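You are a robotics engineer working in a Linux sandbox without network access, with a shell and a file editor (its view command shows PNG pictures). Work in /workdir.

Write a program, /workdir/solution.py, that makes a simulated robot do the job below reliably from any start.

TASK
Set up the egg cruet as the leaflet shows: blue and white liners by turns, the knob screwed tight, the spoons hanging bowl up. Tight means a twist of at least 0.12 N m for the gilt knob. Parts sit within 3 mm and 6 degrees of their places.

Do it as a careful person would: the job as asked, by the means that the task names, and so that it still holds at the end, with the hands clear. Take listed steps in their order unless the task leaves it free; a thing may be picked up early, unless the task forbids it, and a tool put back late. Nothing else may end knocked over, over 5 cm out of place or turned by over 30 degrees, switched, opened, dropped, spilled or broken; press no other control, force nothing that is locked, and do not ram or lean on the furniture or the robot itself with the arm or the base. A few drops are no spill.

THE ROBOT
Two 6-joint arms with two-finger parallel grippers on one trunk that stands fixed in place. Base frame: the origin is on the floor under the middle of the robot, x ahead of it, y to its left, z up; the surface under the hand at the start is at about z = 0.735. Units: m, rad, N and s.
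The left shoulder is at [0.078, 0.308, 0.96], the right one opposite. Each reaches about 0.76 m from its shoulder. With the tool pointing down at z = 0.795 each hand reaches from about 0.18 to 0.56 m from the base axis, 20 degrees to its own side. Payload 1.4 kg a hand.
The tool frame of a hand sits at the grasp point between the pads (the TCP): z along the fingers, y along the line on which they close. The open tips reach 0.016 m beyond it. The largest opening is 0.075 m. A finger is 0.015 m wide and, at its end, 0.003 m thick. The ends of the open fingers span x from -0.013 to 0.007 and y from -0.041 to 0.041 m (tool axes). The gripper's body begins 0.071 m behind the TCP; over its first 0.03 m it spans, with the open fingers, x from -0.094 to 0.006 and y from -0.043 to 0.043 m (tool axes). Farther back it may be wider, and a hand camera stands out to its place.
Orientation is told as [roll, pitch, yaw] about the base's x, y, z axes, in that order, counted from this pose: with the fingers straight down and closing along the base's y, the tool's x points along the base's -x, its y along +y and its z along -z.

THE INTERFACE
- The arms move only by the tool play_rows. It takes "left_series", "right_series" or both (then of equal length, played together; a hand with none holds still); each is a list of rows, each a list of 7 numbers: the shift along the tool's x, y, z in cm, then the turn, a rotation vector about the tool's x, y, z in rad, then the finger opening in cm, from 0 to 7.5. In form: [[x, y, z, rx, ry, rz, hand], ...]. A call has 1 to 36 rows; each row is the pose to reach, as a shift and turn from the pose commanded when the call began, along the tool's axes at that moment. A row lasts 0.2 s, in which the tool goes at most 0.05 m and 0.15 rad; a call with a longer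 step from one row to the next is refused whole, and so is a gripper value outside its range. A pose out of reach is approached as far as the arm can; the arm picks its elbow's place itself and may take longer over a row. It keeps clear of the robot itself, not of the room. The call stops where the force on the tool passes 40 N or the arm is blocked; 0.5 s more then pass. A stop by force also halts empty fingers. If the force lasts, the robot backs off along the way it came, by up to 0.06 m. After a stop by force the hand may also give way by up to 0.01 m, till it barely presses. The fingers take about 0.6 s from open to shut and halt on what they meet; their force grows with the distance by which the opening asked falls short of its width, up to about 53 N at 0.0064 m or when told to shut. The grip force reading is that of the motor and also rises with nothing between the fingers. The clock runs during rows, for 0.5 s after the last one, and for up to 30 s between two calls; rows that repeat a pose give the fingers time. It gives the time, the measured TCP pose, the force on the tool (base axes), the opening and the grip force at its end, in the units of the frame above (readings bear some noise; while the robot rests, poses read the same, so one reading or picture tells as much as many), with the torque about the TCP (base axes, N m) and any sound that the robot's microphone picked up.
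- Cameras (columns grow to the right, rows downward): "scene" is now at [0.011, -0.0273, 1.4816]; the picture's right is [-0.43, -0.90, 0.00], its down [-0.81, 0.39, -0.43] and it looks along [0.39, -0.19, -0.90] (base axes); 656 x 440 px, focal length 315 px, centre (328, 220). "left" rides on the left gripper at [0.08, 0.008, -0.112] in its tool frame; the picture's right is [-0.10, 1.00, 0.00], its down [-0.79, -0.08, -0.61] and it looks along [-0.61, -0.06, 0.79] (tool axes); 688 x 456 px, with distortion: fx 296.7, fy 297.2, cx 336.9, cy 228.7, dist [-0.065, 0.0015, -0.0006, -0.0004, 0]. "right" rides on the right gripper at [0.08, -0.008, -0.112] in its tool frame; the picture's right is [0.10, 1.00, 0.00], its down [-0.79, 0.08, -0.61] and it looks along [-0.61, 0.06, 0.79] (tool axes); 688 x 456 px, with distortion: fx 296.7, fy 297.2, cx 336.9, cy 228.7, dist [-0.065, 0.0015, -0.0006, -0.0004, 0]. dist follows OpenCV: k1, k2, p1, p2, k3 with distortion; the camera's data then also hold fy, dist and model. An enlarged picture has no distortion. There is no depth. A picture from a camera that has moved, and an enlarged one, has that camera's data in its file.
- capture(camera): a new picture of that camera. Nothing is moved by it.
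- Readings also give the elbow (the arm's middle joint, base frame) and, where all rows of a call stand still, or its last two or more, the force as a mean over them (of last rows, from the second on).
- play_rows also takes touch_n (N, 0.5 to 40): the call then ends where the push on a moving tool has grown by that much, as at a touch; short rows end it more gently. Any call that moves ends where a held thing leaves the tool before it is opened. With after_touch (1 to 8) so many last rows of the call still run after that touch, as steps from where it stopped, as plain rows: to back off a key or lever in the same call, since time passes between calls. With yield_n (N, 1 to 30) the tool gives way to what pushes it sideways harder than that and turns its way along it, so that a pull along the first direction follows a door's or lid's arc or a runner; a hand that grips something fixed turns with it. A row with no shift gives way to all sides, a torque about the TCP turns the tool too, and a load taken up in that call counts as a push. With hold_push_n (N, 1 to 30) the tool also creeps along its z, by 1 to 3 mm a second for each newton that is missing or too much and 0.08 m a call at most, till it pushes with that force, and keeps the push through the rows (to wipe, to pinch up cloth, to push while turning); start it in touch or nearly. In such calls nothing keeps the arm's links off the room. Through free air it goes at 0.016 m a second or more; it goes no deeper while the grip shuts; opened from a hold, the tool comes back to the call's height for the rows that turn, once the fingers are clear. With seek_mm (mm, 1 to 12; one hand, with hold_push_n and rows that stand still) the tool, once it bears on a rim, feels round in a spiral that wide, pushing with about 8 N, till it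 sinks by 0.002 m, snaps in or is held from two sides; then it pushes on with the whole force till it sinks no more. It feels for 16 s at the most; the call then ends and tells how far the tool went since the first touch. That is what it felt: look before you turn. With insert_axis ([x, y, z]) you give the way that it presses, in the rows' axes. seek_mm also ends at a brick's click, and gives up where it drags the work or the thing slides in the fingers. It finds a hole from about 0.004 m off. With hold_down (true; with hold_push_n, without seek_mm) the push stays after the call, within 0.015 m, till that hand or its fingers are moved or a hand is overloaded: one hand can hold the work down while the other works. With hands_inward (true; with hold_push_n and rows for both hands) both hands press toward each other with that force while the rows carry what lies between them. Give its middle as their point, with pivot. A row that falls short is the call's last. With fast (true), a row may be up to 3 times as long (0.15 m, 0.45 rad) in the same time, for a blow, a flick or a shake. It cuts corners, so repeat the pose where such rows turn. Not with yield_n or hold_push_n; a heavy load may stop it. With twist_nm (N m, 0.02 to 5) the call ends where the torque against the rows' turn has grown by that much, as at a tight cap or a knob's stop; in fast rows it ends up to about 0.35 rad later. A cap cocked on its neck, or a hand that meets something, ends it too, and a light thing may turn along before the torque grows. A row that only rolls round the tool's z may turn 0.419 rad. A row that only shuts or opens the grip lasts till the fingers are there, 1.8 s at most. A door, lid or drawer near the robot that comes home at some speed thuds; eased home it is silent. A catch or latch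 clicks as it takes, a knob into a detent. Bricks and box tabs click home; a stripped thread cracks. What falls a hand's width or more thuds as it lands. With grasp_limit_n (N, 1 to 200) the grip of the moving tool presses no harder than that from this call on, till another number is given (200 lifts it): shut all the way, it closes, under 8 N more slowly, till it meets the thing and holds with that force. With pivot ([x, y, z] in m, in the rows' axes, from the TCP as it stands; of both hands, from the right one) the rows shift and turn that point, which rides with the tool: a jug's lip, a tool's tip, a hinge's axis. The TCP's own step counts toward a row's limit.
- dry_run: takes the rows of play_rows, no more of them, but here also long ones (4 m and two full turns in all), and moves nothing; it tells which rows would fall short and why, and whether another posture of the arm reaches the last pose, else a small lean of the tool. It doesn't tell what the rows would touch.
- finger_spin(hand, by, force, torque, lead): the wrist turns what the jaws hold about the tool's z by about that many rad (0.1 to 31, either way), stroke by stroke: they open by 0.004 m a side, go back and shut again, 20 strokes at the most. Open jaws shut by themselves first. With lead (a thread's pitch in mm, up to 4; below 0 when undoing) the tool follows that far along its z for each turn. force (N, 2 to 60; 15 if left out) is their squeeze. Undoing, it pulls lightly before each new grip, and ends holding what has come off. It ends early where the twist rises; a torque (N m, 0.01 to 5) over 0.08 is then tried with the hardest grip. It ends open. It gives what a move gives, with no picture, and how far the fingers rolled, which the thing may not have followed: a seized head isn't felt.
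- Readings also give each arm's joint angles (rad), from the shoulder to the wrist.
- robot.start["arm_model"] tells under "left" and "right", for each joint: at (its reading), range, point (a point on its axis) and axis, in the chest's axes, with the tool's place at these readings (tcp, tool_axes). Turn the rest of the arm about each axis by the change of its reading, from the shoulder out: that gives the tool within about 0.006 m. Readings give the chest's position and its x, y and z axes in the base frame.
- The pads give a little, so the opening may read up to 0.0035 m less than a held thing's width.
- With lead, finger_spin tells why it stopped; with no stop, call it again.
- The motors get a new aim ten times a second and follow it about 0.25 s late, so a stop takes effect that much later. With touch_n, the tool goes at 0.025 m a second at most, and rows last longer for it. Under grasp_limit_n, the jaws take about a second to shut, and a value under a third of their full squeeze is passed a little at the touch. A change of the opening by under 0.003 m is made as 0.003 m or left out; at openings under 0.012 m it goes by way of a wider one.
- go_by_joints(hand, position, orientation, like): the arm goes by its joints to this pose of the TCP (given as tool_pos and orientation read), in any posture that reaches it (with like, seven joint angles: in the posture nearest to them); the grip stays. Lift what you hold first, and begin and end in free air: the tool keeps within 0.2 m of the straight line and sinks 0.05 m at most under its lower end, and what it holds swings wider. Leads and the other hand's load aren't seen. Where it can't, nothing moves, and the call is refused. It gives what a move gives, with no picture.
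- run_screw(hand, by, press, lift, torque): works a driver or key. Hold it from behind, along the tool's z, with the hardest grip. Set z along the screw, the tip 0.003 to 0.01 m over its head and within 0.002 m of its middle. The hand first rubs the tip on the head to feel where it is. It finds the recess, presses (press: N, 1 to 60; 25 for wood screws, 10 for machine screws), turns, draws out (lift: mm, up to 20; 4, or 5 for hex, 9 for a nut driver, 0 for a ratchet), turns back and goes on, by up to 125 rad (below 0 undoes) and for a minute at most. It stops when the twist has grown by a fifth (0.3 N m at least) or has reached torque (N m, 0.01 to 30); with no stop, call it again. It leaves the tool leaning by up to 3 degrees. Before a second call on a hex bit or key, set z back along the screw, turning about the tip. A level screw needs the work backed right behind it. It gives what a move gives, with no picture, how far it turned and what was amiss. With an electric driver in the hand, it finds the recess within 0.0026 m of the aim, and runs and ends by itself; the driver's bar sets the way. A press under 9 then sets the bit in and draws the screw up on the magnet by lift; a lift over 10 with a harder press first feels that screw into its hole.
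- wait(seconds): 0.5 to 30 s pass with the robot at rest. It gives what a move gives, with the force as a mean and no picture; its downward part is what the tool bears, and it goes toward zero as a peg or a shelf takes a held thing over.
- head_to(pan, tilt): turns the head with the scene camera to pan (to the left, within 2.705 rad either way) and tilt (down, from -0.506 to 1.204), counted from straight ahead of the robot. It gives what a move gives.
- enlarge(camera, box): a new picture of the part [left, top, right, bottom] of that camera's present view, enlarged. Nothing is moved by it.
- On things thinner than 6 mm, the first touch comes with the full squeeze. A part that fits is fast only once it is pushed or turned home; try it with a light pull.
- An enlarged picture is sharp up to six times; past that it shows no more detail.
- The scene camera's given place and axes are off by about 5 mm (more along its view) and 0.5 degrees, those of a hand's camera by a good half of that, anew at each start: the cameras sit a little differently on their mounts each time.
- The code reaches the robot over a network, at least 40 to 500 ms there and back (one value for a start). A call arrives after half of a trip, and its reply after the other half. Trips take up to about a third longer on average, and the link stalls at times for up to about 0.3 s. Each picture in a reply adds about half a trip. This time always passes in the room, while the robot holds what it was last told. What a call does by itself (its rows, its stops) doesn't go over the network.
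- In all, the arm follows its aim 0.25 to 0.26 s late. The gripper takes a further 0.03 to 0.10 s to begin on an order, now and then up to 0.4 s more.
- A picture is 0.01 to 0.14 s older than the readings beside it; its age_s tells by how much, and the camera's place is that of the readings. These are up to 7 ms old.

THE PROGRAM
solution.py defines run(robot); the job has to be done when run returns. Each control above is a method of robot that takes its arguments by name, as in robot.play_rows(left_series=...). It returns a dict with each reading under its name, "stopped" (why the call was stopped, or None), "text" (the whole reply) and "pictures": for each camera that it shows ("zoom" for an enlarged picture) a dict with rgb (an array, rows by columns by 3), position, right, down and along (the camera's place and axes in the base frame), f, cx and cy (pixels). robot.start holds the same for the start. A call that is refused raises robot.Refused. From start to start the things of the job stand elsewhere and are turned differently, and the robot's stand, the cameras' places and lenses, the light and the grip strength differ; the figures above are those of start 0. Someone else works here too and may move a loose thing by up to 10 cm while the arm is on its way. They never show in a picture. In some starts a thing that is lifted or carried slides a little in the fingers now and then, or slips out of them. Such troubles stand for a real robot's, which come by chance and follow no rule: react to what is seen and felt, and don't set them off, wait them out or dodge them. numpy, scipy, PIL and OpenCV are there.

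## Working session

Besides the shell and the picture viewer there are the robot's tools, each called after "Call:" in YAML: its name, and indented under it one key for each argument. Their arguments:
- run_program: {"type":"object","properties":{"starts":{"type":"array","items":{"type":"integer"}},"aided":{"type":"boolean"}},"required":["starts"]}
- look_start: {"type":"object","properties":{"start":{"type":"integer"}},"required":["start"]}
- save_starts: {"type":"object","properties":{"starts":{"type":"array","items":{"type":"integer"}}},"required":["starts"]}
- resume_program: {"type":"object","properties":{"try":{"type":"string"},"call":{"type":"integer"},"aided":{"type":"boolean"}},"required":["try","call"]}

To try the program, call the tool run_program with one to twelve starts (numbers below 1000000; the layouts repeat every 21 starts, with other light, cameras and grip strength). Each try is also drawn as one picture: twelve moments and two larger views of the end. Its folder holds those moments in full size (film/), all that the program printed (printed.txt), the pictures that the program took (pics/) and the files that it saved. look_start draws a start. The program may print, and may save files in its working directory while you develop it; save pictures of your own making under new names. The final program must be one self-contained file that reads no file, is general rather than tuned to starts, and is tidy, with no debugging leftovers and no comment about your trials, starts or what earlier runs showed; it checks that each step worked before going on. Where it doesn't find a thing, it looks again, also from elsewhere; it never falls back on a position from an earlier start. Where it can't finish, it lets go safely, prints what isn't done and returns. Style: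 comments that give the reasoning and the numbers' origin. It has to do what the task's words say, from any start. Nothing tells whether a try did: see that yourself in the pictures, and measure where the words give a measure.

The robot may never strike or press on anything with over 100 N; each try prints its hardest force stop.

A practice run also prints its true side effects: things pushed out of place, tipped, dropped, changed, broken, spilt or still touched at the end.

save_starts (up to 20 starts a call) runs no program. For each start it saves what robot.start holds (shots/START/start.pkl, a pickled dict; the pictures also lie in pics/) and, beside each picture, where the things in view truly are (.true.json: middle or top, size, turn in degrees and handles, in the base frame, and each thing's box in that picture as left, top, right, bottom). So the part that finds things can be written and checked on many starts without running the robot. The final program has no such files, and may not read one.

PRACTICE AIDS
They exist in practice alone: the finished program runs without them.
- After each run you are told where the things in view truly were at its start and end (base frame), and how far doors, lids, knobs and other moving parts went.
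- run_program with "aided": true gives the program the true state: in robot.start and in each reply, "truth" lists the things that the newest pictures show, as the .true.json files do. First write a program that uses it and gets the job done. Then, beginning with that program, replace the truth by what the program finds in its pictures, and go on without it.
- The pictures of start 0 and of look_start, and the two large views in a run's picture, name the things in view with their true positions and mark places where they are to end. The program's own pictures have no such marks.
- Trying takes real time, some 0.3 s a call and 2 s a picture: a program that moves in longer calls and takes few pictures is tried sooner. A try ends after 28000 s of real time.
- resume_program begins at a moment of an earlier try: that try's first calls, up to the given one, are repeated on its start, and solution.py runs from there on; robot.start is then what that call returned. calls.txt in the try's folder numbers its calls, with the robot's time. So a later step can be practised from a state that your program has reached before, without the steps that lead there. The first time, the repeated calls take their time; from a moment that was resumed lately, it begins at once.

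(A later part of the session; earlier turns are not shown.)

```bash
cd /workdir; cat src/d_survey.py
```

```text
# ---------------------------------------------------------------- what stands where

class Thing:
    """host: the stand or the rack, if the thing is on it and moves with it; seat: its seat there."""

    def __init__(self, shape, T, host=None, seat=None):
        self.shape, self.pose, self.host, self.seat = shape, T, host, seat
        self.doubtful = self.inspected = False  # must a hand look at it from several sides, or has it?

    @property
    def middle(self):
        return carry(self.pose, self.shape.middle)


def solids(things, *without):
    return [piece for thing in things if thing not in without
            for piece in thing.shape.at(thing.pose)]


LYING = 85 * DEG  # the tilt of a part on its side: all are wider toward the top than at the foot


def resting(shape, tilt, heading):
    """The shape on the level z = 0 with its middle over the origin, its top tipped to heading."""
    R = turn(heading * UP) @ turn([0, tilt, 0])
    cloud = shape.cloud @ R.T
    return pose(-np.r_[cloud[:, :2].mean(0), cloud[:, 2].min()], R)


@cache
def ways_to_rest(shape, fallen):
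    """Poses to search for: upright or leaning (one side of the foot on the 8 mm step of the mat),
    or else fallen over."""
    headings = np.arange(16) * np.pi / 8
    if shape is RING:
        return [resting(shape, np.pi * fallen, yaw) for yaw in np.arange(6) * 10 * DEG]
    if shape is SPOON:
        return [resting(shape, LYING, a) for a in np.arange(48) * np.pi / 24 if fallen]
    lying = [resting(shape, LYING, a) for a in headings]
    if shape is KNOB:  # it hardly stands by itself; it lies on its side or on its dome
        lying += [resting(shape, 160 * DEG, a) for a in headings[::2]]
        return [] if fallen else [resting(shape, 0, 0)] + lying
    if fallen:
        return lying + [resting(shape, np.pi, 0)]
    return [resting(shape, 0, 0)] + [resting(shape, 16 * DEG, a) for a in headings[::4]]


def has_colour(view, shape, T):
    """Edges alone cannot tell the two kinds of liner apart, nor a thing from a stray pattern."""
    points = shape.cloud[shape.cloud[:, 2] > 81 * MM] if shape is SPOON else shape.cloud  # only the bowl is gilt
    r, g, b, gilt = view.colours(view.pixels(carry(T, points[::5]))[None])[0].T
    if shape in (KNOB, SPOON):  # gilt comes out at 0.06 to 0.11, and all else under 0.03
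        return np.percentile(gilt, 35) > 0.04
    blue = np.median((b - (r + g) / 2) / (r + g + b + 45))
    return blue > 0.13 if shape is BLUE_LINER else blue < 0.1


def likely_places(view, shape, fallen, count, middle, half, may_be):
    """Up to `count` places within `half` of `middle` where the shape may be, best first. The area is
    cut into fields, since a thing shows other edges when it is seen from another side."""
    stride, half = 4 * MM, np.divide(half, [2, 4])
    shifts = lattice(stride, *(half + stride), 0)
    places, scores = [], []
    for field, T in product(half * list(product((-1, 1), (-3, -1, 1, 3))), ways_to_rest(shape, fallen)):
        T = shifted(T, middle + np.r_[field, 0])
        row = view.scan(shape, T, shifts, stride)
        for k in peaks_of(shifts, row, 10, 0.02):
            if may_be(shifted(T, shifts[k])):
                places.append(np.r_[(carry(T, shape.middle) + shifts[k])[:2], middle[2]])
                scores.append(row[k])
    return [places[k] for k in peaks_of(np.array(places), scores, count, 0.02)]


def locate_resting(view, shape, fallen, place, others, tries=4):
    ways = [shifted(T, place) for T in ways_to_rest(shape, fallen)]
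    lean = 0.05 if shape is KNOB else 0.15  # an outline without rims tells too little of it
    spread = doubt([0.01, 0.01, 0.004], [lean, lean, 0.15])  # 4 mm: on the mat or beside it
    return locate_part(view, shape, ways, (0.008, 0.008, 0), spread, others, tries)


def is_real(view, shape, T, others):
    """A stray pattern may match an outline. A part also has its colour, is largely in sight, and, unless
    gilt gives it away, has a clarity over 0.4, where patterns on cloth and wood stay under 0.25."""
    return (has_colour(view, shape, T) and view.covered(carry(T, shape.cloud[::20]), others).mean() < 0.6
            and (shape in (KNOB, SPOON) or view.clarity(shape, T, others) > 0.33))


def every_way(shape, point, tilts):
    """The shape with its middle at the point and its axis in all directions with these tilts (degrees)."""
    step = tilts[1] - tilts[0]
    return [pose(point, turn(heading * UP) @ turn([0, tilt * DEG, 0])) @ pose(-shape.middle) for tilt in tilts
            for heading in np.linspace(-np.pi, np.pi, 2 + int(360 / step * np.sin(tilt * DEG)))[1:]]


def rough_poses(sights, shape, point, is_free):
    """Pairs of a merit and a pose for a part within 3 cm of the point, however it may be turned. The views
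    may disagree by a stride. Of the knob the round head is found first, and then where its stem points."""
    if shape is KNOB:
        head = locate_from(sights, KNOB_HEAD, [pose(point - KNOB_HEAD.middle)], [0.03] * 3, doubt(0.01, 0.01))
        sights, head = tied(sights, KNOB_HEAD, head.pose, [5 * MM] * 3)
        for T in every_way(KNOB_HEAD, carry(head, KNOB_HEAD.middle), range(0, 181, 15)):
            yield sum(view.gilt_cover(carry(T, KNOB.cloud)) for view, _ in sights), T
        return
    stride = 3 * MM
    shifts = lattice(stride, *[11.5 * stride] * 3)
    free = is_free(shape, point + shifts)
    for T in every_way(shape, point, range(63, 118, 6) if shape is SPOON else range(0, 181, 15)):
        scores = [view.scan(shape, T, shifts, stride).reshape(23, 23, 23) for view, _ in sights]
        merits = free * sum(maximum_filter(score, 3) + 0.3 * score for score in scores).ravel()
        yield merits.max(), shifted(T, shifts[np.argmax(merits)])


def locate_all_round(sights, shape, point, is_free):
    """Matches for a loose part near the point, in pictures from all round it. One picture would not tell
    toward from away."""
    for _, T in sorted(rough_poses(sights, shape, point, is_free), key=lambda pair: pair[0])[-5:]:
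        for reach in (4 * MM, 2 * MM):
            agreeing, T = tied(sights, shape, T, [5 * MM] * 3)
            match = fit(agreeing, shape, T, reach, T, doubt(3 * MM, 0.1))
            T = match.pose
        real = np.mean([is_real(view, shape, T, others) for view, others in agreeing]) >= 0.5
        if real and match.score > LIKELY and is_free(shape, carry(T, shape.middle)):
            yield match


def locate_on_post(view, T, others):
    """The knob's head, which is on the post's axis, but the lower the farther it is screwed in."""
    return locate(view, KNOB_HEAD, [T], (0, 0, 0.008), doubt([0.5 * MM, 0.5 * MM, 6 * MM], 0.015), others)


def locate_seated_ring(view, T, spoons, others):
    """The disc tells where the ring is. Its turn shows only in the small holes, of which few may be in
    sight, and in the spoons that hang in the rest; so these are searched for by themselves."""
    hiding, shifts = others + solids(spoons), lattice(0.4 * MM, 0.5 * MM, 0.5 * MM, 0)
    handles = Shape("spoons", [(HANDLE, inv(T) @ spoon.pose) for spoon in spoons])
    bowls = [piece for piece in solids(spoons) if piece[0] is BOWL]
    T = locate(view, RING_DISC, [T], [2 * MM] * 3, doubt(1 * MM, [0.01, 0.01, 0.001]), hiding).pose

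    def score(option):
        holes = view.scan(RING_HOLES, option, shifts, 0.4 * MM, hiding + [(DISC, T)]).max()
        if not spoons:
            return holes
        return holes + view.scan(handles, option, shifts, 1.5 * MM, others + bowls + [(DISC, T)]).max()

    T = max(T @ spun(np.arange(-12, 12.1, 0.5) * DEG), key=score)
    return fit([(view, hiding)], RING, T, 0.8 * MM, T, doubt(1 * MM, [0.005, 0.005, 0.03]))


def locate_seated(view, shape, T, others):
    """Where a part is that should sit at T. One picture tells little of its distance, so the seat is
    believed unless another pose matches clearly better. A spoon can't be caught askew: it hangs in its
    hole, turned in any way, or it has fallen."""
    if shape is SPOON:
        give = doubt(0.5 * MM, [0.03, 0.03, 0.2], lever=-mouth(shape))
        match = locate(view, shape, T @ spun(np.arange(24) * 15 * DEG), (1.5 * MM, 1.5 * MM, 0), give, others)
        return match._replace(score=match.score * has_colour(view, shape, match.pose))
    if shape is KNOB:
        shape, margin, firm = KNOB_HEAD, 0.25, locate_on_post(view, T, others)
    else:
        give = doubt([0.5 * MM, 0.5 * MM, 0.7 * MM], [0.02, 0.02, 0.1])
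        margin, firm = 0.12, fit([(view, others)], shape, T, 2 * MM, T, give)
    leans = [nudged(T, np.r_[0, 0, 0, polar(12 * DEG, k * 60 * DEG)]) for k in range(6)]
    askew = locate(view, shape, leans + [T], (0.008, 0.008, 0.012), doubt(3 * MM, 0.1), others)
    return askew if askew.score > firm.score + margin else firm


def mouth(shape):
    """The point of a part that bears on its seat: a spoon's collar, or else the foot."""
    return 72 * MM * UP * (shape is SPOON)


def sits_on(shape, seat, T):
    """Is a part at T on a seat that would have it at `seat`? One that has caught on something is 6 mm
    or more too high, or leans by 8 degrees or more; the limits lie between that and the pictures'
    own error. The knob sinks by 6 mm more as it is screwed in."""
    off = carry(inv(seat) @ T, mouth(shape)) - mouth(shape)
    lowest = -10 * MM if shape is KNOB else -3.5 * MM
    return flat(off) < 3.5 * MM and lowest < off[2] < 3.5 * MM and tilt_of(inv(seat) @ T) < 7 * DEG


TABLE_HALF = np.array([0.3, 0.5])  # the kit's spread round the stand, and 10 cm for what is moved
SURE = 0.5  # the least score of a true match where the place is unknown
LIKELY = 0.35  # and where the thing is expected


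def least_score(shape):
    """For a part that has passed is_real. Gilt has a soft outline, but its colour is good proof."""
    return LIKELY if shape in (KNOB, SPOON) else 0.45


Survey = namedtuple("Survey", "table cruet things")  # two views, and the things that were in them


class Scene:
    """What the head's camera sees while both arms are out of its way. The world's frame is the
    base frame, set right by the few mm and tenths of a degree that make the stand level."""

    def __init__(self, robot):
        self.robot, self.correction = robot, np.eye(4)
        self.things = [Thing(DECK, np.eye(4))]
        self.mirages = []  # what the head took for parts, but a hand did not find
        self.stand = self.rack = self.lens = None
        self.last = None  # the last survey in which no part was lost
        self.traces = []  # points where lost parts may have come to rest, the likeliest first
        self.play = 0.0  # how far the ring is turned on its post, where it has a few degrees of play
        self.in_hand = []  # the shapes being held
        self.middle = np.array([0.42, 0, 0.735 - TABLE + MAT])  # of the mat, once the stand is found

    def face(self, pan):
        self.robot.head_to(pan=pan, tilt=1.05)  # from the deck's edge to beyond the arms' reach
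        self.lens = self.robot.capture(camera="scene")["pictures"]["scene"]
        return self.view(self.lens)

    def view(self, picture):
        return View(picture, camera_of(picture) @ self.correction)

    def enlarged(self, points):
        seen = carry(inv(camera_of(self.lens) @ self.correction), points)
        return enlargement(self.robot, "scene", self.lens, seen[:, :2] / seen[:, 2:])

    def close_view(self, points):
        return self.view(self.enlarged(points))

    def table_view(self):
        corners = self.middle + np.array(box((-0.25, 0.35), (-0.2, 0.2), (0,)))
        return self.view(mosaic([self.enlarged(corners + [0, y, 0]) for y in (-0.31, 0, 0.31)]))

    def find_fixtures(self):
        """The stand, the leaflet and the rack with its spoons."""
        for pan in (0.0, 0.35, -0.35):
            view = self.face(pan)
            guesses = pose(self.middle - MAT * UP) @ spun(np.arange(-30, 30, 6) * DEG)
            loose = doubt(0.02, [0.02, 0.02, 0.1])
            rough = locate(view, STAND, guesses, (0.2, 0.36, 0), loose, tries=5).pose
            ray = unit(rough[:3, 3] - view.camera[:3, 3])  # the small picture tells distance to 2 cm only
            guesses = [pose(rough[:3, 3] + far * MM * ray, turn(yaw * DEG * UP))
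                       for far, yaw in product(range(-24, 25, 6), range(-30, 30, 3))]
            stand = locate(self.close_view(around(rough, 0.12)), STAND, guesses, (0.006, 0.006, 0), loose, tries=6)
            if stand.score > 0.6:
                break
        else:
            raise Trouble("the stand is nowhere to be seen")
        level = pose(stand.pose[:3, 3], turn(wrap(yaw_of(stand.pose), 60 * DEG) * UP))
        askew = pose(stand.pose[:3, 3], turn(yaw_of(stand.pose) * UP)) @ inv(stand.pose)
        self.correction = inv(view.camera) @ askew @ view.camera
        self.stand, self.middle = Thing(STAND, level), level[:3, 3] + MAT * UP
        leaflet = locate(self.view(self.lens), LEAFLET,
                         pose(level[:3, 3] + [0.35, 0, TABLE]) @ spun(np.arange(-24, 25, 3) * DEG),
                         (0.12, 0.3, 0), doubt([0.02, 0.02, 0.003], [0.01, 0.05, 0.1]))
        self.things += [self.stand] + [Thing(LEAFLET, leaflet.pose)] * (leaflet.score > SURE)
        rack = locate(self.table_view(), FULL_RACK,
                      pose(self.middle + [0.08, 0, 0]) @ spun(np.arange(-15, 16, 2.5) * DEG),
                      (0.16, 0.36, 0), doubt([0.02, 0.02, 0.001], [0.003, 0.003, 0.1]), tries=5)
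        if rack.score < SURE:
            raise Trouble("the rack with the spoons is nowhere to be seen")
        self.rack = Thing(RACK, rack.pose)
        self.things += [self.rack] + [Thing(SPOON, rack.pose @ slot, self.rack) for slot in SLOT_PLACES]

    # ------------------------------------------------------------ the state of the job

    def loose(self, *shapes):
        return [thing for thing in self.things if thing.shape in shapes and not thing.seat]

    def seated(self, shape):
        return [thing for thing in self.things if thing.shape is shape and thing.seat]

    def open_seats(self, seats):
        return [seat for seat in seats if not any(thing.seat is seat for thing in self.things)]

    def missing(self):
        return KIT - Counter(thing.shape for thing in self.things) - Counter(self.in_hand)

    def pose_on(self, seat):
        return self.stand.pose @ spun(self.play * (seat.shape in (RING, SPOON)))[0] @ seat.place

    def turn_ring(self, T):
        """Notes the turn of a ring that is seen at T; the spoons go with it."""
        play = wrap(yaw_of(inv(self.stand.pose) @ T), 60 * DEG)
        motion, self.play = self.stand.pose @ spun(play - self.play)[0] @ inv(self.stand.pose), play
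        for thing in self.seated(RING) + self.seated(SPOON):
            thing.pose = motion @ thing.pose

    def whole(self, host):
        """The host and what is on it as one shape, and the solids of all else."""
        own = [thing for thing in self.things if host in (thing, thing.host)]
        pieces = [(solid, inv(host.pose) @ T) for solid, T in solids(own)]
        return Shape(host.shape.name, pieces), solids(self.things, *own)

    def enter(self, seat, T):
        """Notes a part that is seen at T, on or by its seat. Tells whether it sits."""
        thing = Thing(seat.shape, T)
        if sits_on(seat.shape, self.pose_on(seat), T):
            if seat.shape is RING:
                self.turn_ring(T)
            thing = Thing(seat.shape, aligned(self.pose_on(seat), T), self.stand, seat)
            if seat.shape is KNOB:
                thing.pose[2, 3] = T[2, 3]
        thing.doubtful = tilt_of(T) > 20 * DEG
        self.things.append(thing)
        return thing.seat is seat

    # ------------------------------------------------------------ looking over the table

    def survey(self):
        """Checks that each thing is still where it was, and searches for the parts that aren't."""
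        table, cruet = self.table_view(), self.close_view(around(self.stand.pose, 0.12))
        self.track(self.rack, table, table)
        if self.track(self.stand, cruet, table):
            cruet = self.close_view(around(self.stand.pose, 0.12))
        if self.last:
            self.check(table, cruet)
            self.search_seats(cruet)
            self.search_rack()
        self.search(table, self.close_view, self.middle + [0.05, 0, -3 * MM], TABLE_HALF, 1 if self.last else 2)
        if self.last and self.missing():
            self.traces = self.trace(table)
        else:
            self.last, self.traces, self.mirages = Survey(table, cruet, list(self.things)), [], []

    def check(self, table, cruet):
        """Forgets the parts whose outline has faded since the last survey. Of the seated ones only liners
        and empty cups can be knocked off; the rest hang deep in their seats."""
        liners = self.seated(BLUE_LINER) + self.seated(WHITE_LINER)
        cups = [cup for cup in self.seated(CUP) if all(flat(cup.middle - liner.middle) > 0.02 for liner in liners)]
        for thing in self.loose(*KIT) + liners + cups:
            now, then = (cruet, self.last.cruet) if thing.seat else (table, self.last.table)
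            shape, T, others = thing.shape, thing.pose, solids(self.things, thing)
            if thing in self.last.things and now.has_changed(then, shape, T):
                new, old = (fit([(view, others)], shape, T, 1 * MM, T, doubt(1.5 * MM, 0.03)).score
                            for view in (now, then))
                if new < 0.7 * old:
                    self.things.remove(thing)

    def trace(self, table):
        """A lost part lies where new edges have come into the picture, unless a known part has come there;
        or else it has never left its place."""
        cell, level = 1.5 * MM, self.middle + 0.025 * UP
        grid = level + np.stack(np.meshgrid(np.arange(-0.2, 0.35, cell), np.arange(-0.55, 0.55, cell), 0), -1)[:, :, 0]
        colours = table.colours(table.pixels(grid))[..., :3]
        contrast = cv2.morphologyEx(colours, cv2.MORPH_GRADIENT, np.ones((3, 3))).max(2) / (colours.mean(2) + 20)
        news = np.float32(table.differs(self.last.table, grid) * np.clip(2 * contrast - 0.4, 0, 1))
        for thing in self.things:
            if thing not in self.last.things:
                outline = table.on_level(table.pixels(carry(thing.pose, thing.shape.cloud)), level[2])
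                news[cKDTree(outline).query(grid, distance_upper_bound=4 * MM)[0] < 1] = 0
        merits, points = cv2.GaussianBlur(news, (0, 0), 0.015 / cell).ravel(), grid.reshape(-1, 3)
        unmoved = [thing.middle for thing in self.last.things if thing not in self.things
                   and thing.shape in self.missing() and not table.has_changed(self.last.table, thing.shape, thing.pose)]
        return unmoved + list(points[peaks_of(points, merits - 0.04, 4, 0.05)])

    def track(self, host, view, table):
        """Follows the stand or the rack if it has been pushed. Tells whether it went far."""
        shape, others = self.whole(host)
        level = doubt([0.01, 0.01, 0.3 * MM], [0.002, 0.002, 0.1])
        match = locate(view, shape, host.pose @ spun(np.arange(-9, 10, 3) * DEG), (0.006, 0.006, 0),
                       level, others)
        if match.score < SURE:
            match = max(match, locate(table, shape, host.pose @ spun(np.arange(-27, 28, 3) * DEG),
                                      (0.12, 0.12, 0), level, tries=5), key=lambda m: m.score)
        if match.score < LIKELY:
            return False
        way = flat(match.pose[:3, 3] - host.pose[:3, 3])
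        if way > 1.5 * MM or abs(yaw_of(inv(host.pose) @ match.pose)) > 1.5 * DEG:
            motion = match.pose @ inv(host.pose)
            for thing in self.things:
                if host in (thing, thing.host):
                    thing.pose = motion @ thing.pose
        return way > 0.02

    def search(self, view, closer, middle, half, rounds, others=()):
        """Searches the table round `middle` for the missing parts, in up to three rounds: for plain ones,
        then among many more places for faint or half hidden ones, then for fallen ones where the head does
        not see. `closer` takes a closer look at each likely place. The best matches that don't overlap are
        kept."""

        def may_be(T):
            point = carry(T, shape.middle)
            return (is_free(shape, point) and flat(point - self.middle) > PLATE.radius and has_colour(view, shape, T)
                    and (not fallen or self.last.table.covered(carry(T, shape.cloud[::40]), hiding).mean() > 0.3))

        for fallen, spare, margin in ((False, 3, 0.2), (False, 14, 0.0), (True, 3, 0.0))[:rounds]:
            leads, found, hiding, is_free = [], [], solids(self.things) + list(others), self.free_test(self.mirages)
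            for shape, count in self.missing().items():
                for place in likely_places(view, shape, fallen, count + spare, middle, half, may_be):
                    rough = locate_resting(view, shape, fallen, place, hiding, tries=2)
                    if rough.score > 0.3 and is_free(shape, carry(rough.pose, shape.middle)):
                        leads.append((place, shape))
            while leads:
                centre = leads[0][0]
                near = closer(around(pose(centre), 0.07))
                for place, shape in [lead for lead in leads if flat(lead[0] - centre) <= 0.02]:
                    match = locate_resting(near, shape, fallen, place, hiding)
                    if match.score > least_score(shape) + margin and is_real(near, shape, match.pose, hiding):
                        found.append((match.score, Thing(shape, match.pose)))
                leads = [lead for lead in leads if flat(lead[0] - centre) > 0.02]
            for _, thing in sorted(found, key=lambda pair: -pair[0]):
                if thing.shape in self.missing() and self.free_test()(thing.shape, thing.middle):
                    odd = not margin or tilt_of(thing.pose) > 8 * DEG
                    thing.doubtful = thing.shape is KNOB or bool(self.last and odd)
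                    self.things.append(thing)

    def search_seats(self, cruet):
        """A part that was lost at its seat may be on it after all."""
        for seat in self.open_seats(SEATS):
            T = self.pose_on(seat)
            if seat.shape in self.missing() and cruet.has_changed(self.last.cruet, seat.shape, T):
                match = locate_seated(cruet, seat.shape, T, solids(self.things))
                if (match.score > least_score(seat.shape) and sits_on(seat.shape, T, match.pose)
                        and has_colour(cruet, seat.shape, match.pose)):
                    self.enter(seat, match.pose)

    def search_rack(self):
        """A spoon that was lost may have dropped back into the rack."""
        for T in self.rack.pose @ np.array(SLOT_PLACES):
            if SPOON in self.missing() and self.free_test()(SPOON, carry(T, SPOON.middle)):
                view = self.close_view(around(shifted(T, 0.05 * UP), 0.07))
                match = locate_seated(view, SPOON, T, solids(self.things))
                if match.score > LIKELY:
                    self.things.append(Thing(SPOON, aligned(T, match.pose), self.rack))

    def free_test(self, more=()):
        """Two things can't be in one place. Gives a test of whether a part may have its middle at a
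        point; it may lie on the stand's plate, though."""
        clouds = [carry(thing.pose, thing.shape.cloud[::9]) for thing in (*self.things, *more)]
        plate = self.things.index(self.stand)
        clouds[plate] = clouds[plate][clouds[plate][:, 2] > self.stand.pose[2, 3] + 3 * MM]
        tree = cKDTree(np.vstack(clouds))
        thin = {RING: 6 * MM, SPOON: 6 * MM}  # the others reach 16 mm or more round their middles
        return lambda shape, points: tree.query(points, distance_upper_bound=0.02)[0] > thin.get(shape, 16 * MM)

    def free_spots(self, count):
        """Places on the mat (0.28 x 0.72 m round the stand) that are far from all things."""
        spots = self.middle + lattice(0.02, 0.101, 0.321, 0)
        taken = np.vstack([carry(thing.pose, thing.shape.cloud[::9]) for thing in self.things])
        room = cKDTree(taken[:, :2]).query(spots[:, :2])[0]
        return spots[peaks_of(spots, np.minimum(room, 0.08) - 0.02 * flat(spots - self.middle),
                              count, 0.09)]


def around(T, radius):
    """Points that frame a picture of what stands at T."""
    return T[:3, 3] + polar(radius, np.arange(12) * 30 * DEG, 0.02)
```

```bash
cd /workdir; cat src/z_dev.py src/z_exp.py mk.sh ev.sh; ./ev.sh 031 14 2>&1 | cut -c1-220 | head -150
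```

```text
# ================================================================ development only
import pickle, time, traceback
np.set_printoptions(precision=4, suppress=True, linewidth=170)
_LOG = open('log.txt', 'w'); _REC = []; _STATE = dict(depth=0, n=0, t0=time.time(), job=None)
def log(*a): print('[%3d %5.0f]' % (_STATE['n'], time.time() - _STATE['t0']), *a, file=_LOG, flush=True)
def ptxt(T): return '%s t%.1f y%.0f' % ((T[:3, 3] * 1000).round(1), tilt_of(T) / DEG, yaw_of(T) / DEG)
def dtxt(A, B): d = difference(A, B); return '%s %s' % ((d[:3] * 1000).round(1), (d[3:] / DEG).round(1))
def _registry():
    out = {}
    for name in ('STAND', 'CUP', 'BLUE_LINER', 'RING', 'KNOB', 'KNOB_HEAD', 'SPOON', 'RACK', 'LEAFLET', 'DECK'):
        for i, (s, _) in enumerate(globals()[name].pieces): out.setdefault(id(s), (name, i))
    for i, (s, _) in enumerate(hand_shape(0).pieces): out[id(s)] = ('hand', i)
    return out
_REG = _registry()
_view_init = View.__init__
def _vi(self, picture, camera): _view_init(self, picture, camera); self.picture = picture
View.__init__ = _vi
_locate_from = locate_from
def locate_from(sights, shape, guesses, window, spread, tries=3):
  m = _locate_from(sights, shape, guesses, window, spread, tries)
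  for view, others in sights:
    if view.size[0] < 700 and 'along' in view.picture:
        hand = view.camera[2, 3] < 1.3
        if not hasattr(view, 'jpg'): view.jpg = cv2.imencode('.jpg', view.picture['rgb'], [1, 97, cv2.IMWRITE_JPEG_SAMPLING_FACTOR, cv2.IMWRITE_JPEG_SAMPLING_FACTOR_444])[1]
        _REC.append(dict(n=_STATE['n'], jpg=view.jpg, lens={k: view.picture[k] for k in ('f', 'cx', 'cy')}, camera=view.camera.copy(), name=shape.name, hand=hand,
                         pieces=[(_REG.get(id(s)), T) for s, T in shape.pieces], guesses=np.array(guesses), window=window, spread=spread, tries=tries,
                         others=[(_REG.get(id(s)), T) for s, T in others], pose=m.pose, score=m.score, tag=_STATE.get('tag')))
        if hand: log('  #%d %s %.2f' % (len(_REC) - 1, shape.name, m.score), dtxt(m.pose, guesses[len(guesses) // 2]))
  return m
def _wrap(cls, name, after=None, before=None):
    f = getattr(cls, name)
    def g(self, *a, **k):
        if before: before(self, *a, **k)
        r = f(self, *a, **k)
        if after: after(self, r, *a, **k)
        return r
    setattr(cls, name, g)
def _moved(tag):
    return lambda s, r, goal, *a, **k: log(' ', tag, s.side[0], 'err', dtxt(s.tool, goal), 'F', s.reply[s.side + '_force'], 'w %.1f' % (s.width * 1000), s.reply['stopped'] or '')
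_wrap(Arm, 'sink', _moved('sink')); _wrap(Arm, 'rise', lambda s, r, h, *a: _moved('rise')(s, r, s.aimed)); _wrap(Arm, 'travel', _moved('travel'))
_LAG = []
_wrap(Arm, 'play', lambda s, r, *a, **k: _LAG.append((_STATE['n'], s.side, s.aim, s.lead, s.q, r, s.reply[s.side + '_force'], s.load is not None)))
_wrap(Arm, 'jaws', lambda s, r, *a, **k: log('  jaws', 'w %.1f' % (s.width * 1000), 'f', s.reply[s.side + '_grasp_force'], 'F', s.reply[s.side + '_force']))
_wrap(Job, 'calibrate', lambda s, r, arm: log('CAL', arm.side, (arm.errors[:6] / DEG).round(1), (arm.errors[6:9] * 1000).round(1), (arm.errors[12:15] * 1000).round(1)))
def _plan(s, p, *a, **k):
    _STATE['tag'] = 'take'
    log('TAKE', p.thing.shape.name, p.arm.side, 'cost %.2f' % p.cost, ptxt(p.thing.pose), 'turn %.0f' % (yaw_of(p.grip @ pose(rotation=FINGERS_DOWN)) / DEG),
        'pitch %.0f' % (np.arccos(np.clip(-p.grip[2, 2], -1, 1)) / DEG), '->', ptxt(p.place.pose), 'seat' if p.place.seat else 'RELAY')
_wrap(Job, 'take', before=_plan)
_wrap(Job, 'seat', None, lambda s, *a: _STATE.update(tag='seat'))
_wrap(Job, 'put_down', None, lambda s, *a: log('NOTE put down'))
_wrap(Arm, 'lower', lambda s, r, *a, **k: log('LEFT %.1f' % (r * 1000)))
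def _load_before(s, arm, *a): _STATE['held'] = arm.tool @ arm.load.pose
_wrap(Job, 'sight_load', lambda s, r, arm, *a: log('  HELD', dtxt(arm.tool @ arm.load.pose, _STATE['held']), 'firm %.2f' % _STATE['firm']), _load_before)
def _lined(s, tool, arm, helper, place, goal, aside): log('  LINED', dtxt(arm.tool @ arm.load.pose, tool @ arm.load.pose), 'target', dtxt(tool @ arm.load.pose, goal))
_wrap(Job, 'line_up', _lined)
_wrap(Job, 'insert', lambda s, r, *a: r or log('NOTE missed'))
def _entered(s, r, seat, T):
    ref = s.pose_on(seat) @ pose(mouth(seat.shape)); log('ENTER' if _STATE['tag'] != 'screw' else '  knob', seat.shape.name, 'ok' if r else 'OFF', dtxt(inv(ref) @ T @ pose(mouth(seat.shape)), np.eye(4)), 'firm %.2f' % _STATE['firm'], 'play %.1f' % (s.play / DEG))
_wrap(Scene, 'enter', _entered)
_wrap(Scene, 'turn_ring', lambda s, r, T: log('  play %.1f' % (s.play / DEG)))
_wrap(Arm, 'swing', lambda s, r, axis, grip, angles, **k: log('  swing %.0f' % (yaw_of(inv(axis) @ s.tool @ inv(grip)) / DEG), 'F', s.reply[s.side + '_force'], 'T', s.reply[s.side + '_torque'], (r or '')[:18]))
_wrap(Planner, 'stroke', lambda s, r, *a: (_STATE.update(tag='screw'), log('STROKE', r[0].side, 'pitch %.0f sweep %.0f' % (np.arccos(-r[1][2, 2]) / DEG, r[2] / DEG))))
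_wrap(Job, 'grip_knob', lambda s, r, arm, knob, grip: log('  knob z %.1f' % (1000 * (knob.pose[2, 3] - s.scene.stand.pose[2, 3]))))
_wrap(Job, 'tighten', lambda s, r: log('NOTE tight z %.1f' % (1000 * (s.scene.seated(KNOB)[0].pose[2, 3] - s.scene.stand.pose[2, 3]))))
_across = fit_across
def fit_across(first, second, shape, T, spread):
    m = _across(first, second, shape, T, spread); v = second[0]
    _REC.append(dict(n=_STATE['n'], jpg=cv2.imencode('.jpg', v.picture['rgb'], [1, 97, cv2.IMWRITE_JPEG_SAMPLING_FACTOR, cv2.IMWRITE_JPEG_SAMPLING_FACTOR_444])[1], lens={k: v.picture[k] for k in ('f', 'cx', 'cy')}, camera=v.camera.copy(), name=shape.name, hand=True,
                     pieces=[(_REG.get(id(s)), P) for s, P in shape.pieces], guesses=np.array([T]), others=[(_REG.get(id(s)), P) for s, P in second[1]], pose=m.pose, score=m.score, tag='across', spread=spread))
    log('  #%d ACROSS %.2f' % (len(_REC) - 1, m.score), dtxt(m.pose, T)); return m
_wrap(Job, 'inspect', lambda s, r, *a: log('NOTE inspected', s.scene.things[-1].shape.name, ptxt(s.scene.things[-1].pose)), lambda s, sh, p: log('TAKE inspect left cost 0 %s turn 0 pitch 0' % (p * 1000).round()))
_all_round = locate_all_round
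def locate_all_round(sights, shape, point, is_free):
    pickle.dump(dict(shape=shape.name, point=point, things=[(t.shape.name, t.pose) for t in _STATE['scene'].things], views=[(v.picture, v.camera, [(_REG.get(id(s)), T) for s, T in o]) for v, o in sights]), open('insp%d.pkl' % _STATE['n'], 'wb'))
    return _all_round(sights, shape, point, is_free)
_wrap(Job, 'look_round', lambda s, r: log('NOTE looked round, missing', {k.name: v for k, v in s.scene.missing().items()}, 'loose', '; '.join(t.shape.name + ptxt(t.pose) for t in s.scene.loose(*KIT) if t not in _STATE['known'])), lambda s: log('TAKE look left cost 0 x turn 0 pitch 0'))
def _tiles(s, r):
    for x, y in product((-0.14, 0.02, 0.2), (-0.36, -0.12, 0.12, 0.36)): s.enlarged(s.middle + np.array(box((x - 0.07, x + 0.07), (y - 0.1, y + 0.1), (0,))))
    log('LAST')
_wrap(Scene, 'find_fixtures', _tiles)
_wrap(Job, 'sight_ring', lambda s, r, arm, drift, others: log('  ringyaw', arm.side, '%.1f' % (wrap(yaw_of(inv(drift @ s.scene.stand.pose) @ r), 60 * DEG) / DEG)))
_wrap(Job, 'call_helper', lambda s, r, arm, depth: log('  HELPER', r and 'across %.2f far %.2f' % (abs(unit((r.tool @ r.mount - arm.tool @ arm.load.pose)[:3, 3]) @ arm.tool[:3, 1]), np.linalg.norm((r.tool @ r.mount - arm.tool @ arm.load.pose)[:3, 3]))) or r or log('NOTE no helper'))
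_fit = fit
def fit(sights, shape, T, reach, expected, spread):
    m = _fit(sights, shape, T, reach, expected, spread)
    if reach == 2 * MM: _STATE['firm'] = m.score
    if reach == 1 * MM: log('  CHECK', shape.name, ptxt(T), '%.2f' % m.score)
    if reach == 1.2 * MM:
        _STATE['firm'] = max(m.score, _STATE['firm'] if _STATE.get('fT') is expected else 0); _STATE['fT'] = expected
    return m
_print = print
def print(*a, **k):
    _print(*a, **k)
    if 'file' not in k: log('NOTE', *a)
def _surveyed(s, r):
    _STATE['scene'] = s; log('  stand', ptxt(s.stand.pose)); old = _STATE.get('known', []); _STATE['known'] = list(s.things)
    log('SURVEY missing', {k.name: v for k, v in s.missing().items()}, 'new', '; '.join(t.shape.name + ptxt(t.pose) for t in s.loose(*KIT) if t not in old and (old or t.shape is KNOB or tilt_of(t.pose) > 0.1)), *(['traces', [(p * 1000).round()[:2] for p in s.traces]] if s.traces else []))
_wrap(Scene, 'survey', _surveyed)
class _Robot:
    def __init__(s, r): s.r = r; s.start = r.start; s.Refused = r.Refused
    def __getattr__(s, name):
        def f(**k):
            r = getattr(s.r, name)(**k); _STATE['n'] += name != 'dry_run'; _STATE['reply'] = r
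            if _STATE['n'] > 1800: raise SystemExit('too many calls')
            if name == 'wait': log('NOTE wait', r['left_torque'][2], r['right_torque'][2])
            if r.get('truth'): _STATE['truth'] = r['truth']
            extra = [l for l in r['text'].split('\n') if any(w in l.lower() for w in ('sound', 'heard', 'short', 'slip', 'left the', 'touch', 'stop', 'sank', 'felt'))]
            if extra: log('   TEXT', name, extra)
            return r
        return f
_run = run
def run(robot):
    try: (globals().get('experiment') or _run)(_Robot(robot))
    except Exception: log(traceback.format_exc()); print(traceback.format_exc()[-300:])
    finally: log('END'); pickle.dump(_REC, open('rec.pkl', 'wb')); pickle.dump(_LAG, open('lag.pkl', 'wb'))
def experiment(robot, drops={('cup', 2): 'tilt', ('liner', 2): 'way', ('ring', 0): 'way', ('knob', 0): 'way', ('spoon', 0): 'low', ('spoon', 2): 'way', ('spoon', 4): 'way'}):
    rng = np.random.default_rng(int(abs(robot.start['left_tool_pos'][0] * 1e4 + robot.start['right_tool_pos'][1] * 1e4)))
    job, seat, drops = Job(robot), Job.seat, dict(drops)
    def dropping(self, arm, places):
        kind = arm.load.shape.name.split()[-1]
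        mode = drops.pop((kind, sum(1 for t in self.scene.things if t.seat and t.shape.name.endswith(kind))), None)
        if not mode: return seat(self, arm, places)
        place, goal = self.best_goal(arm, places)
        if mode == 'tilt':
            arm.rise(0.02)
            for a in rng.permutation([-50, 50]):
                T = swung(arm.aimed, arm.tool[:3, 3], a * DEG * arm.tool[:3, 1])
                if arm.chain.inverse(T)[1][0] > 0 and self.planner.terrain().room(T[None], hand_cloud(50))[0] > 0.005: arm.glide(T); break
        elif mode == 'way':
            way = arm.route(shifted(goal, (place.entry + 0.018) * UP) @ inv(arm.load.pose), self.planner.terrain())
            arm.play(way[:int(rng.uniform(0.1, 0.6) * len(way))], 0.03)
        log('NOTE DROP', kind, mode, ptxt(arm.tool @ arm.load.pose), 'stand', ptxt(self.scene.stand.pose))
        arm.load = None; arm.jaws(arm.width + 0.006); arm.jaws(0)
        raise Trouble('dropped')
    Job.seat = dropping
    job.run()
#!/bin/bash
cd /workdir; cat src/[a-x]_*.py > solution.py
[ "$1" = final ] || cat src/z_dev.py >> solution.py
[ "$1" = exp ] && cat src/z_exp.py >> solution.py
python -m py_compile solution.py; wc -l solution.py
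#!/bin/bash
# the unusual events of runs: ./ev.sh RUN [lines]
for d in /workdir/runs/$1*; do echo == ${d##*/} $(tail -1 $d/log.txt); grep -E "NOTE|TAKE|SURVEY.*(\{'|new .)|ENTER.*OFF|Error" $d/log.txt | sed -E 's/ +/ /g; s/NOTE //; s/Trying again: /!/; s/TAKE (inspect|look) left cost 0 (.*) turn.*/\1 \2/; s/ stand \[.*//; s/([0-9])\.[0-9]*/\1/g; s/array//g; s/^\[ ?([0-9]+) [0-9]+\]/\1/; s/ -> .* (seat|RELAY)/ \1/; s/SURVEY missing//' | tail -n +2 | grep -vE "TAKE.* t[0-3] y-?[0-9]+ turn.*seat$|dropped|wait|tight z" | cut -c1-150 | head -${2:-50}; done
== 031_start10 [1801 4458] END
131 DROP cup tilt [310 351 786 ] t49 y11
144  {'cup': 1} new traces [([341, 323]), ([389, 338])]
144 inspect [341 323 766]
150 inspected cup [316 336 759] t85 y-21
155  {} new cup[316 336 759] t85 y-21
220 TAKE cup left cost 1 [316 336 759] t85 y-21 turn -15 pitch 55 seat
234 missed
247 missed
270 !the blue liner is not where it was.
278  {} new blue liner[367 98 738] t0 y-0
329 DROP liner way [ 504 -185 795] t1 y5
342  {} new white liner[ 505 -186 739] t0 y0
435 DROP ring way [ 606 -185 807 ] t0 y38
448  {} new ring[ 597 -185 744] t0 y38
== 031_start12 [1747 3700] END
130 DROP cup tilt [293 10 786] t0 y0
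141  {} new cup[293 10 746] t0 y-0
276 DROP liner way [ 352 -269 857] t0 y27
287  {} new white liner[ 357 -270 745] t0 y-0
289 !the blue liner is not where it was.
297  {} new blue liner[272 159 744] t0 y0
379 TAKE ring right cost 0 [ 538 -187 745] t6 y39 turn -30 pitch 15 seat
387 DROP ring way [ 511 -172 805] t5 y43
399  {} new ring[ 509 -168 749] t0 y43
420 inspect [ 492 -463 763]
426 inspected knob [ 499 -484 765] t90 y-74
431  {} new knob[ 499 -484 765] t90 y-74
431 TAKE knob right cost 2 [ 499 -484 765] t90 y-74 turn 180 pitch 80 RELAY
437 put down
== 031_start18 [1049 2668] END
85 !the cup is not where it was.
94  {} new cup[280 312 744 ] t0 y-0
144 DROP cup tilt [ 299 -268 783] t0 y-0
156  {} new cup[ 302 -268 743] t0 y0
289 DROP liner way [ 382 -233 803] t0 y4
300  {} new white liner[ 384 -235 742] t0 y0
393 DROP ring way [ 522 -163 814] t0 y20
405  {} new ring[ 521 -163 745] t0 y20
427 inspect [ 444 -340 758]
433 inspected knob [ 426 -326 760] t89 y-59
438  {} new knob[ 426 -326 760] t89 y-59
438 TAKE knob right cost 1 [ 426 -326 760] t89 y-59 turn 15 pitch 65 seat
445 DROP knob way [ 452 -158 828] t43 y3
457  {} new knob[ 569 -146 753] t82 y-140
== 031_start3 [1026 2278] END
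131 DROP cup tilt [342 336 781] t1 y-0
142  {} new cup[348 334 744] t0 y-0
205 TAKE cup left cost 0 [572 299 742] t15 y-0 turn -30 pitch 35 seat
274 DROP liner way [ 367 -243 803] t1 y0
284  {} new white liner[ 371 -245 743] t0 y-0
375 DROP ring way [ 515 -168 843] t0 y33
388  {} new ring[ 511 -169 747] t0 y31
409 inspect [ 548 -358 754]
415 inspected knob [ 523 -350 760] t91 y154
420  {} new knob[ 523 -350 760] t91 y154
420 TAKE knob right cost 2 [ 523 -350 760] t91 y154 turn 180 pitch 100 RELAY
426 put down
437  {} new knob[ 359 -279 758] t80 y-47
437 inspect [ 375 -295 762]
== 031_start4 [1801 4586] END
133 DROP cup tilt [331 192 797 ] t50 y12
145  {'cup': 1} new traces [([350, 155]), ([399, 163]), ([365, 203])]
145 inspect [350 155 774]
151 inspected cup [335 179 766] t79 y-54
156  {} new cup[335 179 766] t79 y-54
179 !the cup is not where it was.
189  {} new cup[398 -8 750] t0 y-0
210 TAKE cup left cost 1 [335 179 766] t79 y-54 turn 15 pitch 55 seat
224 missed
318 DROP liner way [ 460 -349 824] t0 y9
329  {} new blue liner[ 459 -351 745] t0 y-0
415 TAKE ring right cost 0 [ 628 -475 746] t6 y51 turn -60 pitch 40 seat
422 !the ring is held fast.
433  {} new ring[ 626 -473 747 ] t6 y-4
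```

```bash
cd /workdir; ./ev.sh 031 200 2>&1 | cut -c1-170 | awk '/^==/{n=0} {n++; if(n==1||n>15)print}' | head -260
```

```text
== 031_start10 [1801 4458] END
469 inspect [ 536 -374 762]
475 inspected knob [ 531 -375 745] t0 y-180
480  {} new knob[ 531 -375 745] t0 y-180
487 DROP knob way [ 506 -187 834] t0 y-157
497  {} new knob[ 508 -187 742 ] t2 y1
497 inspect [ 509 -188 764]
503 inspected knob [ 516 -215 762 ] t71 y105
508  {} new knob[ 516 -215 762 ] t71 y105
508 TAKE knob right cost 2 [ 516 -215 762 ] t71 y105 turn 0 pitch 65 seat
510 !the knob is not where it was.
518  {} new knob[ 508 -188 741] t2 y-2
518 inspect [ 509 -189 763]
524 inspected knob [ 506 -190 745 ] t1 y-180
529  {} new knob[ 506 -190 745 ] t1 y-180
752 DROP spoon low [544 118 809 ] t1 y15
762  {'spoon': 1} new traces [([430, 119]), ([481, 122]), ([574, 116])]
762 inspect [430 119 766]
768 inspected spoon [526 124 734] t86 y-102
773  {} new spoon[526 124 734] t86 y-102
834 missed
850 missed
866 missed
881 missed
882 !the spoon does not go onto its seat.
931 DROP spoon way [543 237 844 ] t2 y-25
944  {'spoon': 1} new traces [([436, 239]), ([484, 224]), ([575, 327]), ([532, 209])]
944 inspect [436 239 766]
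950 inspected spoon [522 220 740] t86 y-151
955  {} new spoon[522 220 740] t86 y-151
976 missed
1030 missed
1062 TAKE spoon left cost 5 [522 220 740] t86 y-151 turn 180 pitch 60 RELAY
1068 put down
1085  {'spoon': 1} new traces [([ 325, -220]), ([ 364, -252]), ([322, -88]), ([323, 0])]
1085 inspect [ 325 -220 766]
1091 !no spoon is where one seemed to be.
1104  {'spoon': 1} new traces [([ 325, -220]), ([ 364, -252]), ([325, -91])]
1104 inspect [ 364 -252 766]
1110 !no spoon is where one seemed to be.
1123  {'spoon': 1} new traces [([ 325, -220]), ([ 364, -252]), ([325, -91])]
1123 inspect [325 -91 766]
1129 !no spoon is where one seemed to be.
1142  {'spoon': 1} new traces [([ 325, -220]), ([ 364, -252]), ([323, -82])]
1142 look x
1162 looked round, missing {} loose spoon[452 121 742] t85 y3
1167  {} new spoon[452 121 742] t85 y3
1167 inspect [521 129 749]
1173 !no spoon is where one seemed to be.
1186  {'spoon': 1} new traces [([521, 129])]
1186 look x
1223 looked round, missing {'spoon': 1} loose 
1233  {'spoon': 1} new traces [([521, 129]), ([623, 410]), ([544, 419])]
1233 TAKE spoon left cost 6 [526 124 734] t86 y-102 turn 180 pitch 85 RELAY
1239 put down
1255  {'spoon': 2} new traces [([412, 200]), ([463, 200]), ([623, 408]), ([545, 416])]
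1255 inspect [412 200 766]
1261 inspected spoon [493 207 743] t86 y-129
1272  {'spoon': 1} new spoon[493 207 743] t86 y-129 traces [([623, 410]), ([481, 198]), ([430, 195]), ([ 337, -226])]
1272 TAKE spoon left cost 5 [493 207 743] t86 y-129 turn 180 pitch 60 RELAY
1278 put down
1295  {'spoon': 2} new traces [([ 331, -219]), ([ 371, -249]), ([ 299, -180]), ([322, -84])]
1295 inspect [ 331 -219 766]
1301 inspected spoon [ 397 -266 745] t90 y39
1312  {'spoon': 1} new spoon[ 397 -266 745] t90 y39 traces [([ 323, -223]), ([ 367, -249]), ([323, -79]), ([542, 417])]
1312 TAKE spoon right cost 5 [ 397 -266 745] t90 y39 turn 180 pitch 90 RELAY
1316 !the fingers met something on their way down to the spoon.
1329  {'spoon': 1} new traces [([ 325, -231]), ([ 365, -261]), ([325, -82]), ([620, 408])]
1329 TAKE spoon right cost 5 [ 397 -266 745] t90 y39 turn 180 pitch 90 RELAY
1334 !the spoon is not between the fingers.
1347  {'spoon': 2} new traces [([ 379, -229]), ([ 322, -220]), ([ 353, -181]), ([ 349, -130])]
1347 inspect [ 379 -229 766]
1353 !no spoon is where one seemed to be.
1366  {'spoon': 2} new traces [([ 379, -228]), ([ 322, -219]), ([ 353, -180]), ([ 349, -129])]
1366 inspect [ 322 -219 766]
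1372 !no spoon is where one seemed to be.
1385  {'spoon': 2} new traces [([ 379, -228]), ([ 320, -219]), ([ 352, -180]), ([325, -81])]
1385 inspect [ 352 -180 766]
1391 !no spoon is where one seemed to be.
1404  {'spoon': 2} new traces [([ 379, -229]), ([ 322, -219]), ([ 353, -180]), ([326, -79])]
1404 inspect [326 -79 766]
1410 !no spoon is where one seemed to be.
1423  {'spoon': 2} new traces [([ 380, -229]), ([ 322, -219]), ([ 353, -180]), ([323, -82])]
1423 look x
1461 looked round, missing {'spoon': 2} loose 
1471  {'spoon': 2} new traces [([ 379, -228]), ([ 322, -220]), ([ 353, -181]), ([325, -81])]
1471 !no spoon is to be seen.
1471 look x
1508 looked round, missing {'spoon': 2} loose 
1518  {'spoon': 2} new traces [([ 379, -228]), ([ 322, -220]), ([ 353, -181]), ([325, -81])]
1518 !no spoon is to be seen.
1518 look x
1559 looked round, missing {'spoon': 2} loose 
1569  {'spoon': 2} new traces [([ 380, -231]), ([ 352, -189]), ([ 313, -220]), ([326, -82])]
1569 !no spoon is to be seen.
1569 look x
1610 looked round, missing {'spoon': 2} loose 
1620  {'spoon': 2} new traces [([ 380, -231]), ([ 322, -220]), ([ 353, -181]), ([323, -82])]
1620 !no spoon is to be seen.
1620 look x
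1661 looked round, missing {'spoon': 2} loose 
1671  {'spoon': 2} new traces [([ 379, -229]), ([ 322, -220]), ([ 353, -181]), ([325, -82])]
1671 !no spoon is to be seen.
1671 look x
1708 looked round, missing {'spoon': 2} loose 
1718  {'spoon': 2} new traces [([ 380, -231]), ([ 322, -220]), ([ 353, -181]), ([326, -82])]
1718 !no spoon is to be seen.
1718 look x
1754 looked round, missing {'spoon': 2} loose 
1764  {'spoon': 2} new traces [([ 379, -229]), ([ 350, -187]), ([ 319, -226]), ([326, -82])]
1764 !no spoon is to be seen.
1764 look x
== 031_start12 [1747 3700] END
449  {} new knob[256 159 758] t83 y-88
449 inspect [258 138 761]
455 inspected knob [252 162 762 ] t77 y-81
460  {} new knob[252 162 762 ] t77 y-81
460 TAKE knob left cost 0 [252 162 762 ] t77 y-81 turn 0 pitch 45 seat
467 DROP knob way [312 -65 882] t22 y-60
476  {'knob': 1} new traces [([337, -71]), ([287, -64]), ([ 190, -506])]
476 inspect [337 -71 773]
482 !no knob is where one seemed to be.
489  {'knob': 1} new traces [([338, -71]), ([289, -64]), ([ 184, -668]), ([ 146, -481])]
489 inspect [289 -64 773]
495 !no knob is where one seemed to be.
503  {'knob': 1} new traces [([337, -71]), ([287, -64]), ([ 184, -667]), ([ 169, -619])]
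503 inspect [ 184 -667 773]
509 !no knob is where one seemed to be.
516  {'knob': 1} new traces [([337, -71]), ([287, -64]), ([ 181, -670]), ([ 190, -506])]
516 inspect [ 190 -506 773]
522 !no knob is where one seemed to be.
529  {'knob': 1} new traces [([337, -71]), ([287, -64]), ([ 179, -671]), ([ 190, -506])]
529 look x
560 looked round, missing {} loose knob[591 308 759] t86 y-111
565  {} new knob[591 308 759] t86 y-111
565 inspect [584 288 761]
571 !no knob is where one seemed to be.
578  {'knob': 1} new traces [([584, 288])]
578 look x
639 looked round, missing {'knob': 1} loose 
643  {'knob': 1} new traces [([584, 288]), ([ 178, -668])]
643 !no knob is to be seen.
643 look x
710 looked round, missing {'knob': 1} loose 
715  {'knob': 1} new traces [([584, 288]), ([ 181, -673])]
715 !no knob is to be seen.
715 look x
780 looked round, missing {'knob': 1} loose 
784  {'knob': 1} new traces [([584, 288]), ([ 178, -667]), ([ 124, -412])]
784 !no knob is to be seen.
784 look x
848 looked round, missing {'knob': 1} loose 
852  {'knob': 1} new traces [([584, 288]), ([ 178, -673])]
852 !no knob is to be seen.
852 look x
882 looked round, missing {} loose knob[587 214 759] t85 y-112
889  {} new knob[587 214 759] t85 y-112
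889 inspect [580 194 761]
895 !no knob is where one seemed to be.
902  {'knob': 1} new traces [([580, 194])]
902 look x
960 looked round, missing {'knob': 1} loose 
964  {'knob': 1} new traces [([580, 194]), ([ 176, -673]), ([ 142, -466]), ([ 124, -404]), ([527, 316])]
964 !no knob is to be seen.
964 look x
994 looked round, missing {} loose knob[592 311 758] t86 y-111
1001  {} new knob[592 311 758] t86 y-111
1001 inspect [585 290 760]
1007 !no knob is where one seemed to be.
1014  {'knob': 1} new traces [([585, 290])]
1014 look x
1075 looked round, missing {'knob': 1} loose 
1079  {'knob': 1} new traces [([585, 290]), ([ 179, -670]), ([ 170, -620])]
1079 !no knob is to be seen.
1079 look x
1106 looked round, missing {} loose knob[595 316 759] t86 y-113
1113  {} new knob[595 316 759] t86 y-113
1113 inspect [587 297 761]
1119 !no knob is where one seemed to be.
1126  {'knob': 1} new traces [([587, 297])]
1126 look x
1185 looked round, missing {'knob': 1} loose 
1189  {'knob': 1} new traces [([587, 297]), ([ 175, -671]), ([ 124, -409])]
1189 !no knob is to be seen.
1189 look x
1219 looked round, missing {} loose knob[590 308 759] t86 y-110
1226  {} new knob[590 308 759] t86 y-110
1226 inspect [583 288 761]
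1232 !no knob is where one seemed to be.
1239  {'knob': 1} new traces [([583, 288])]
1239 look x
1307 looked round, missing {'knob': 1} loose 
1311  {'knob': 1} new traces [([583, 288]), ([ 179, -664])]
1311 !no knob is to be seen.
1311 look x
1377 looked round, missing {'knob': 1} loose 
1381  {'knob': 1} new traces [([583, 288])]
1381 !no knob is to be seen.
1381 look x
1450 looked round, missing {'knob': 1} loose 
1454  {'knob': 1} new traces [([583, 288]), ([ 176, -668])]
1454 !no knob is to be seen.
1454 look x
1518 looked round, missing {'knob': 1} loose 
1522  {'knob': 1} new traces [([583, 288]), ([ 178, -665])]
1522 !no knob is to be seen.
1522 look x
1582 looked round, missing {'knob': 1} loose 
1586  {'knob': 1} new traces [([583, 288]), ([ 181, -667])]
1586 !no knob is to be seen.
1586 look x
1647 looked round, missing {'knob': 1} loose 
1651  {'knob': 1} new traces [([583, 288]), ([ 178, -665])]
1651 !no knob is to be seen.
1651 look x
1711 looked round, missing {'knob': 1} loose 
1715  {'knob': 1} new traces [([583, 288])]
1715 !no knob is to be seen.
1715 look x
1731 looked round, missing {} loose knob[415 -70 760] t85 y85
1738  {} new knob[415 -70 760] t85 y85
1738 inspect [418 -48 762]
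1747 Not finished: no knob is where one seemed to be.
1747 Not in place: 1 x knob, 6 x spoon
1747 The knob is not screwed tight.
== 031_start18 [1049 2668] END
457 inspect [ 553 -160 757]
463 inspected knob [ 567 -147 754] t75 y-134
468  {} new knob[ 567 -147 754] t75 y-134
468 TAKE knob right cost 2 [ 567 -147 754] t75 y-134 turn 180 pitch 60 RELAY
474 put down
487  {} new knob[ 292 -167 753 ] t86 y-90
487 inspect [ 293 -190 754]
493 inspected knob [ 289 -167 758] t80 y-90
498  {} new knob[ 289 -167 758] t80 y-90
498 TAKE knob right cost 0 [ 289 -167 758] t80 y-90 turn 0 pitch 45 seat
511 !the knob has turned in the fingers.
666 DROP spoon low [501 153 814] t2 y-1
676  {'spoon': 1} new traces [([389, 141]), ([440, 144]), ([524, 154])]
676 inspect [389 141 769]
682 inspected spoon [481 147 743] t87 y113
687  {} new spoon[481 147 743] t87 y113
770 DROP spoon way [499 86 822] t1 y17
783  {'spoon': 1} new traces [([449, 79]), ([410, 48]), ([524, 103])]
783 inspect [449 79 769]
789 !no spoon is where one seemed to be.
800  {'spoon': 1} new traces [([449, 79]), ([410, 48]), ([524, 103])]
800 inspect [410 48 769]
806 !no spoon is where one seemed to be.
817  {'spoon': 1} new traces [([449, 79]), ([524, 103]), ([410, 48])]
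817 inspect [524 103 769]
823 !no spoon is where one seemed to be.
834  {'spoon': 1} new traces [([449, 79]), ([410, 48]), ([526, 103])]
834 look x
858 looked round, missing {} loose spoon[395 143 748] t84 y2
863  {} new spoon[395 143 748] t84 y2
863 inspect [464 151 755]
869 !no spoon is where one seemed to be.
880  {'spoon': 1} new traces [([464, 151])]
880 look x
```

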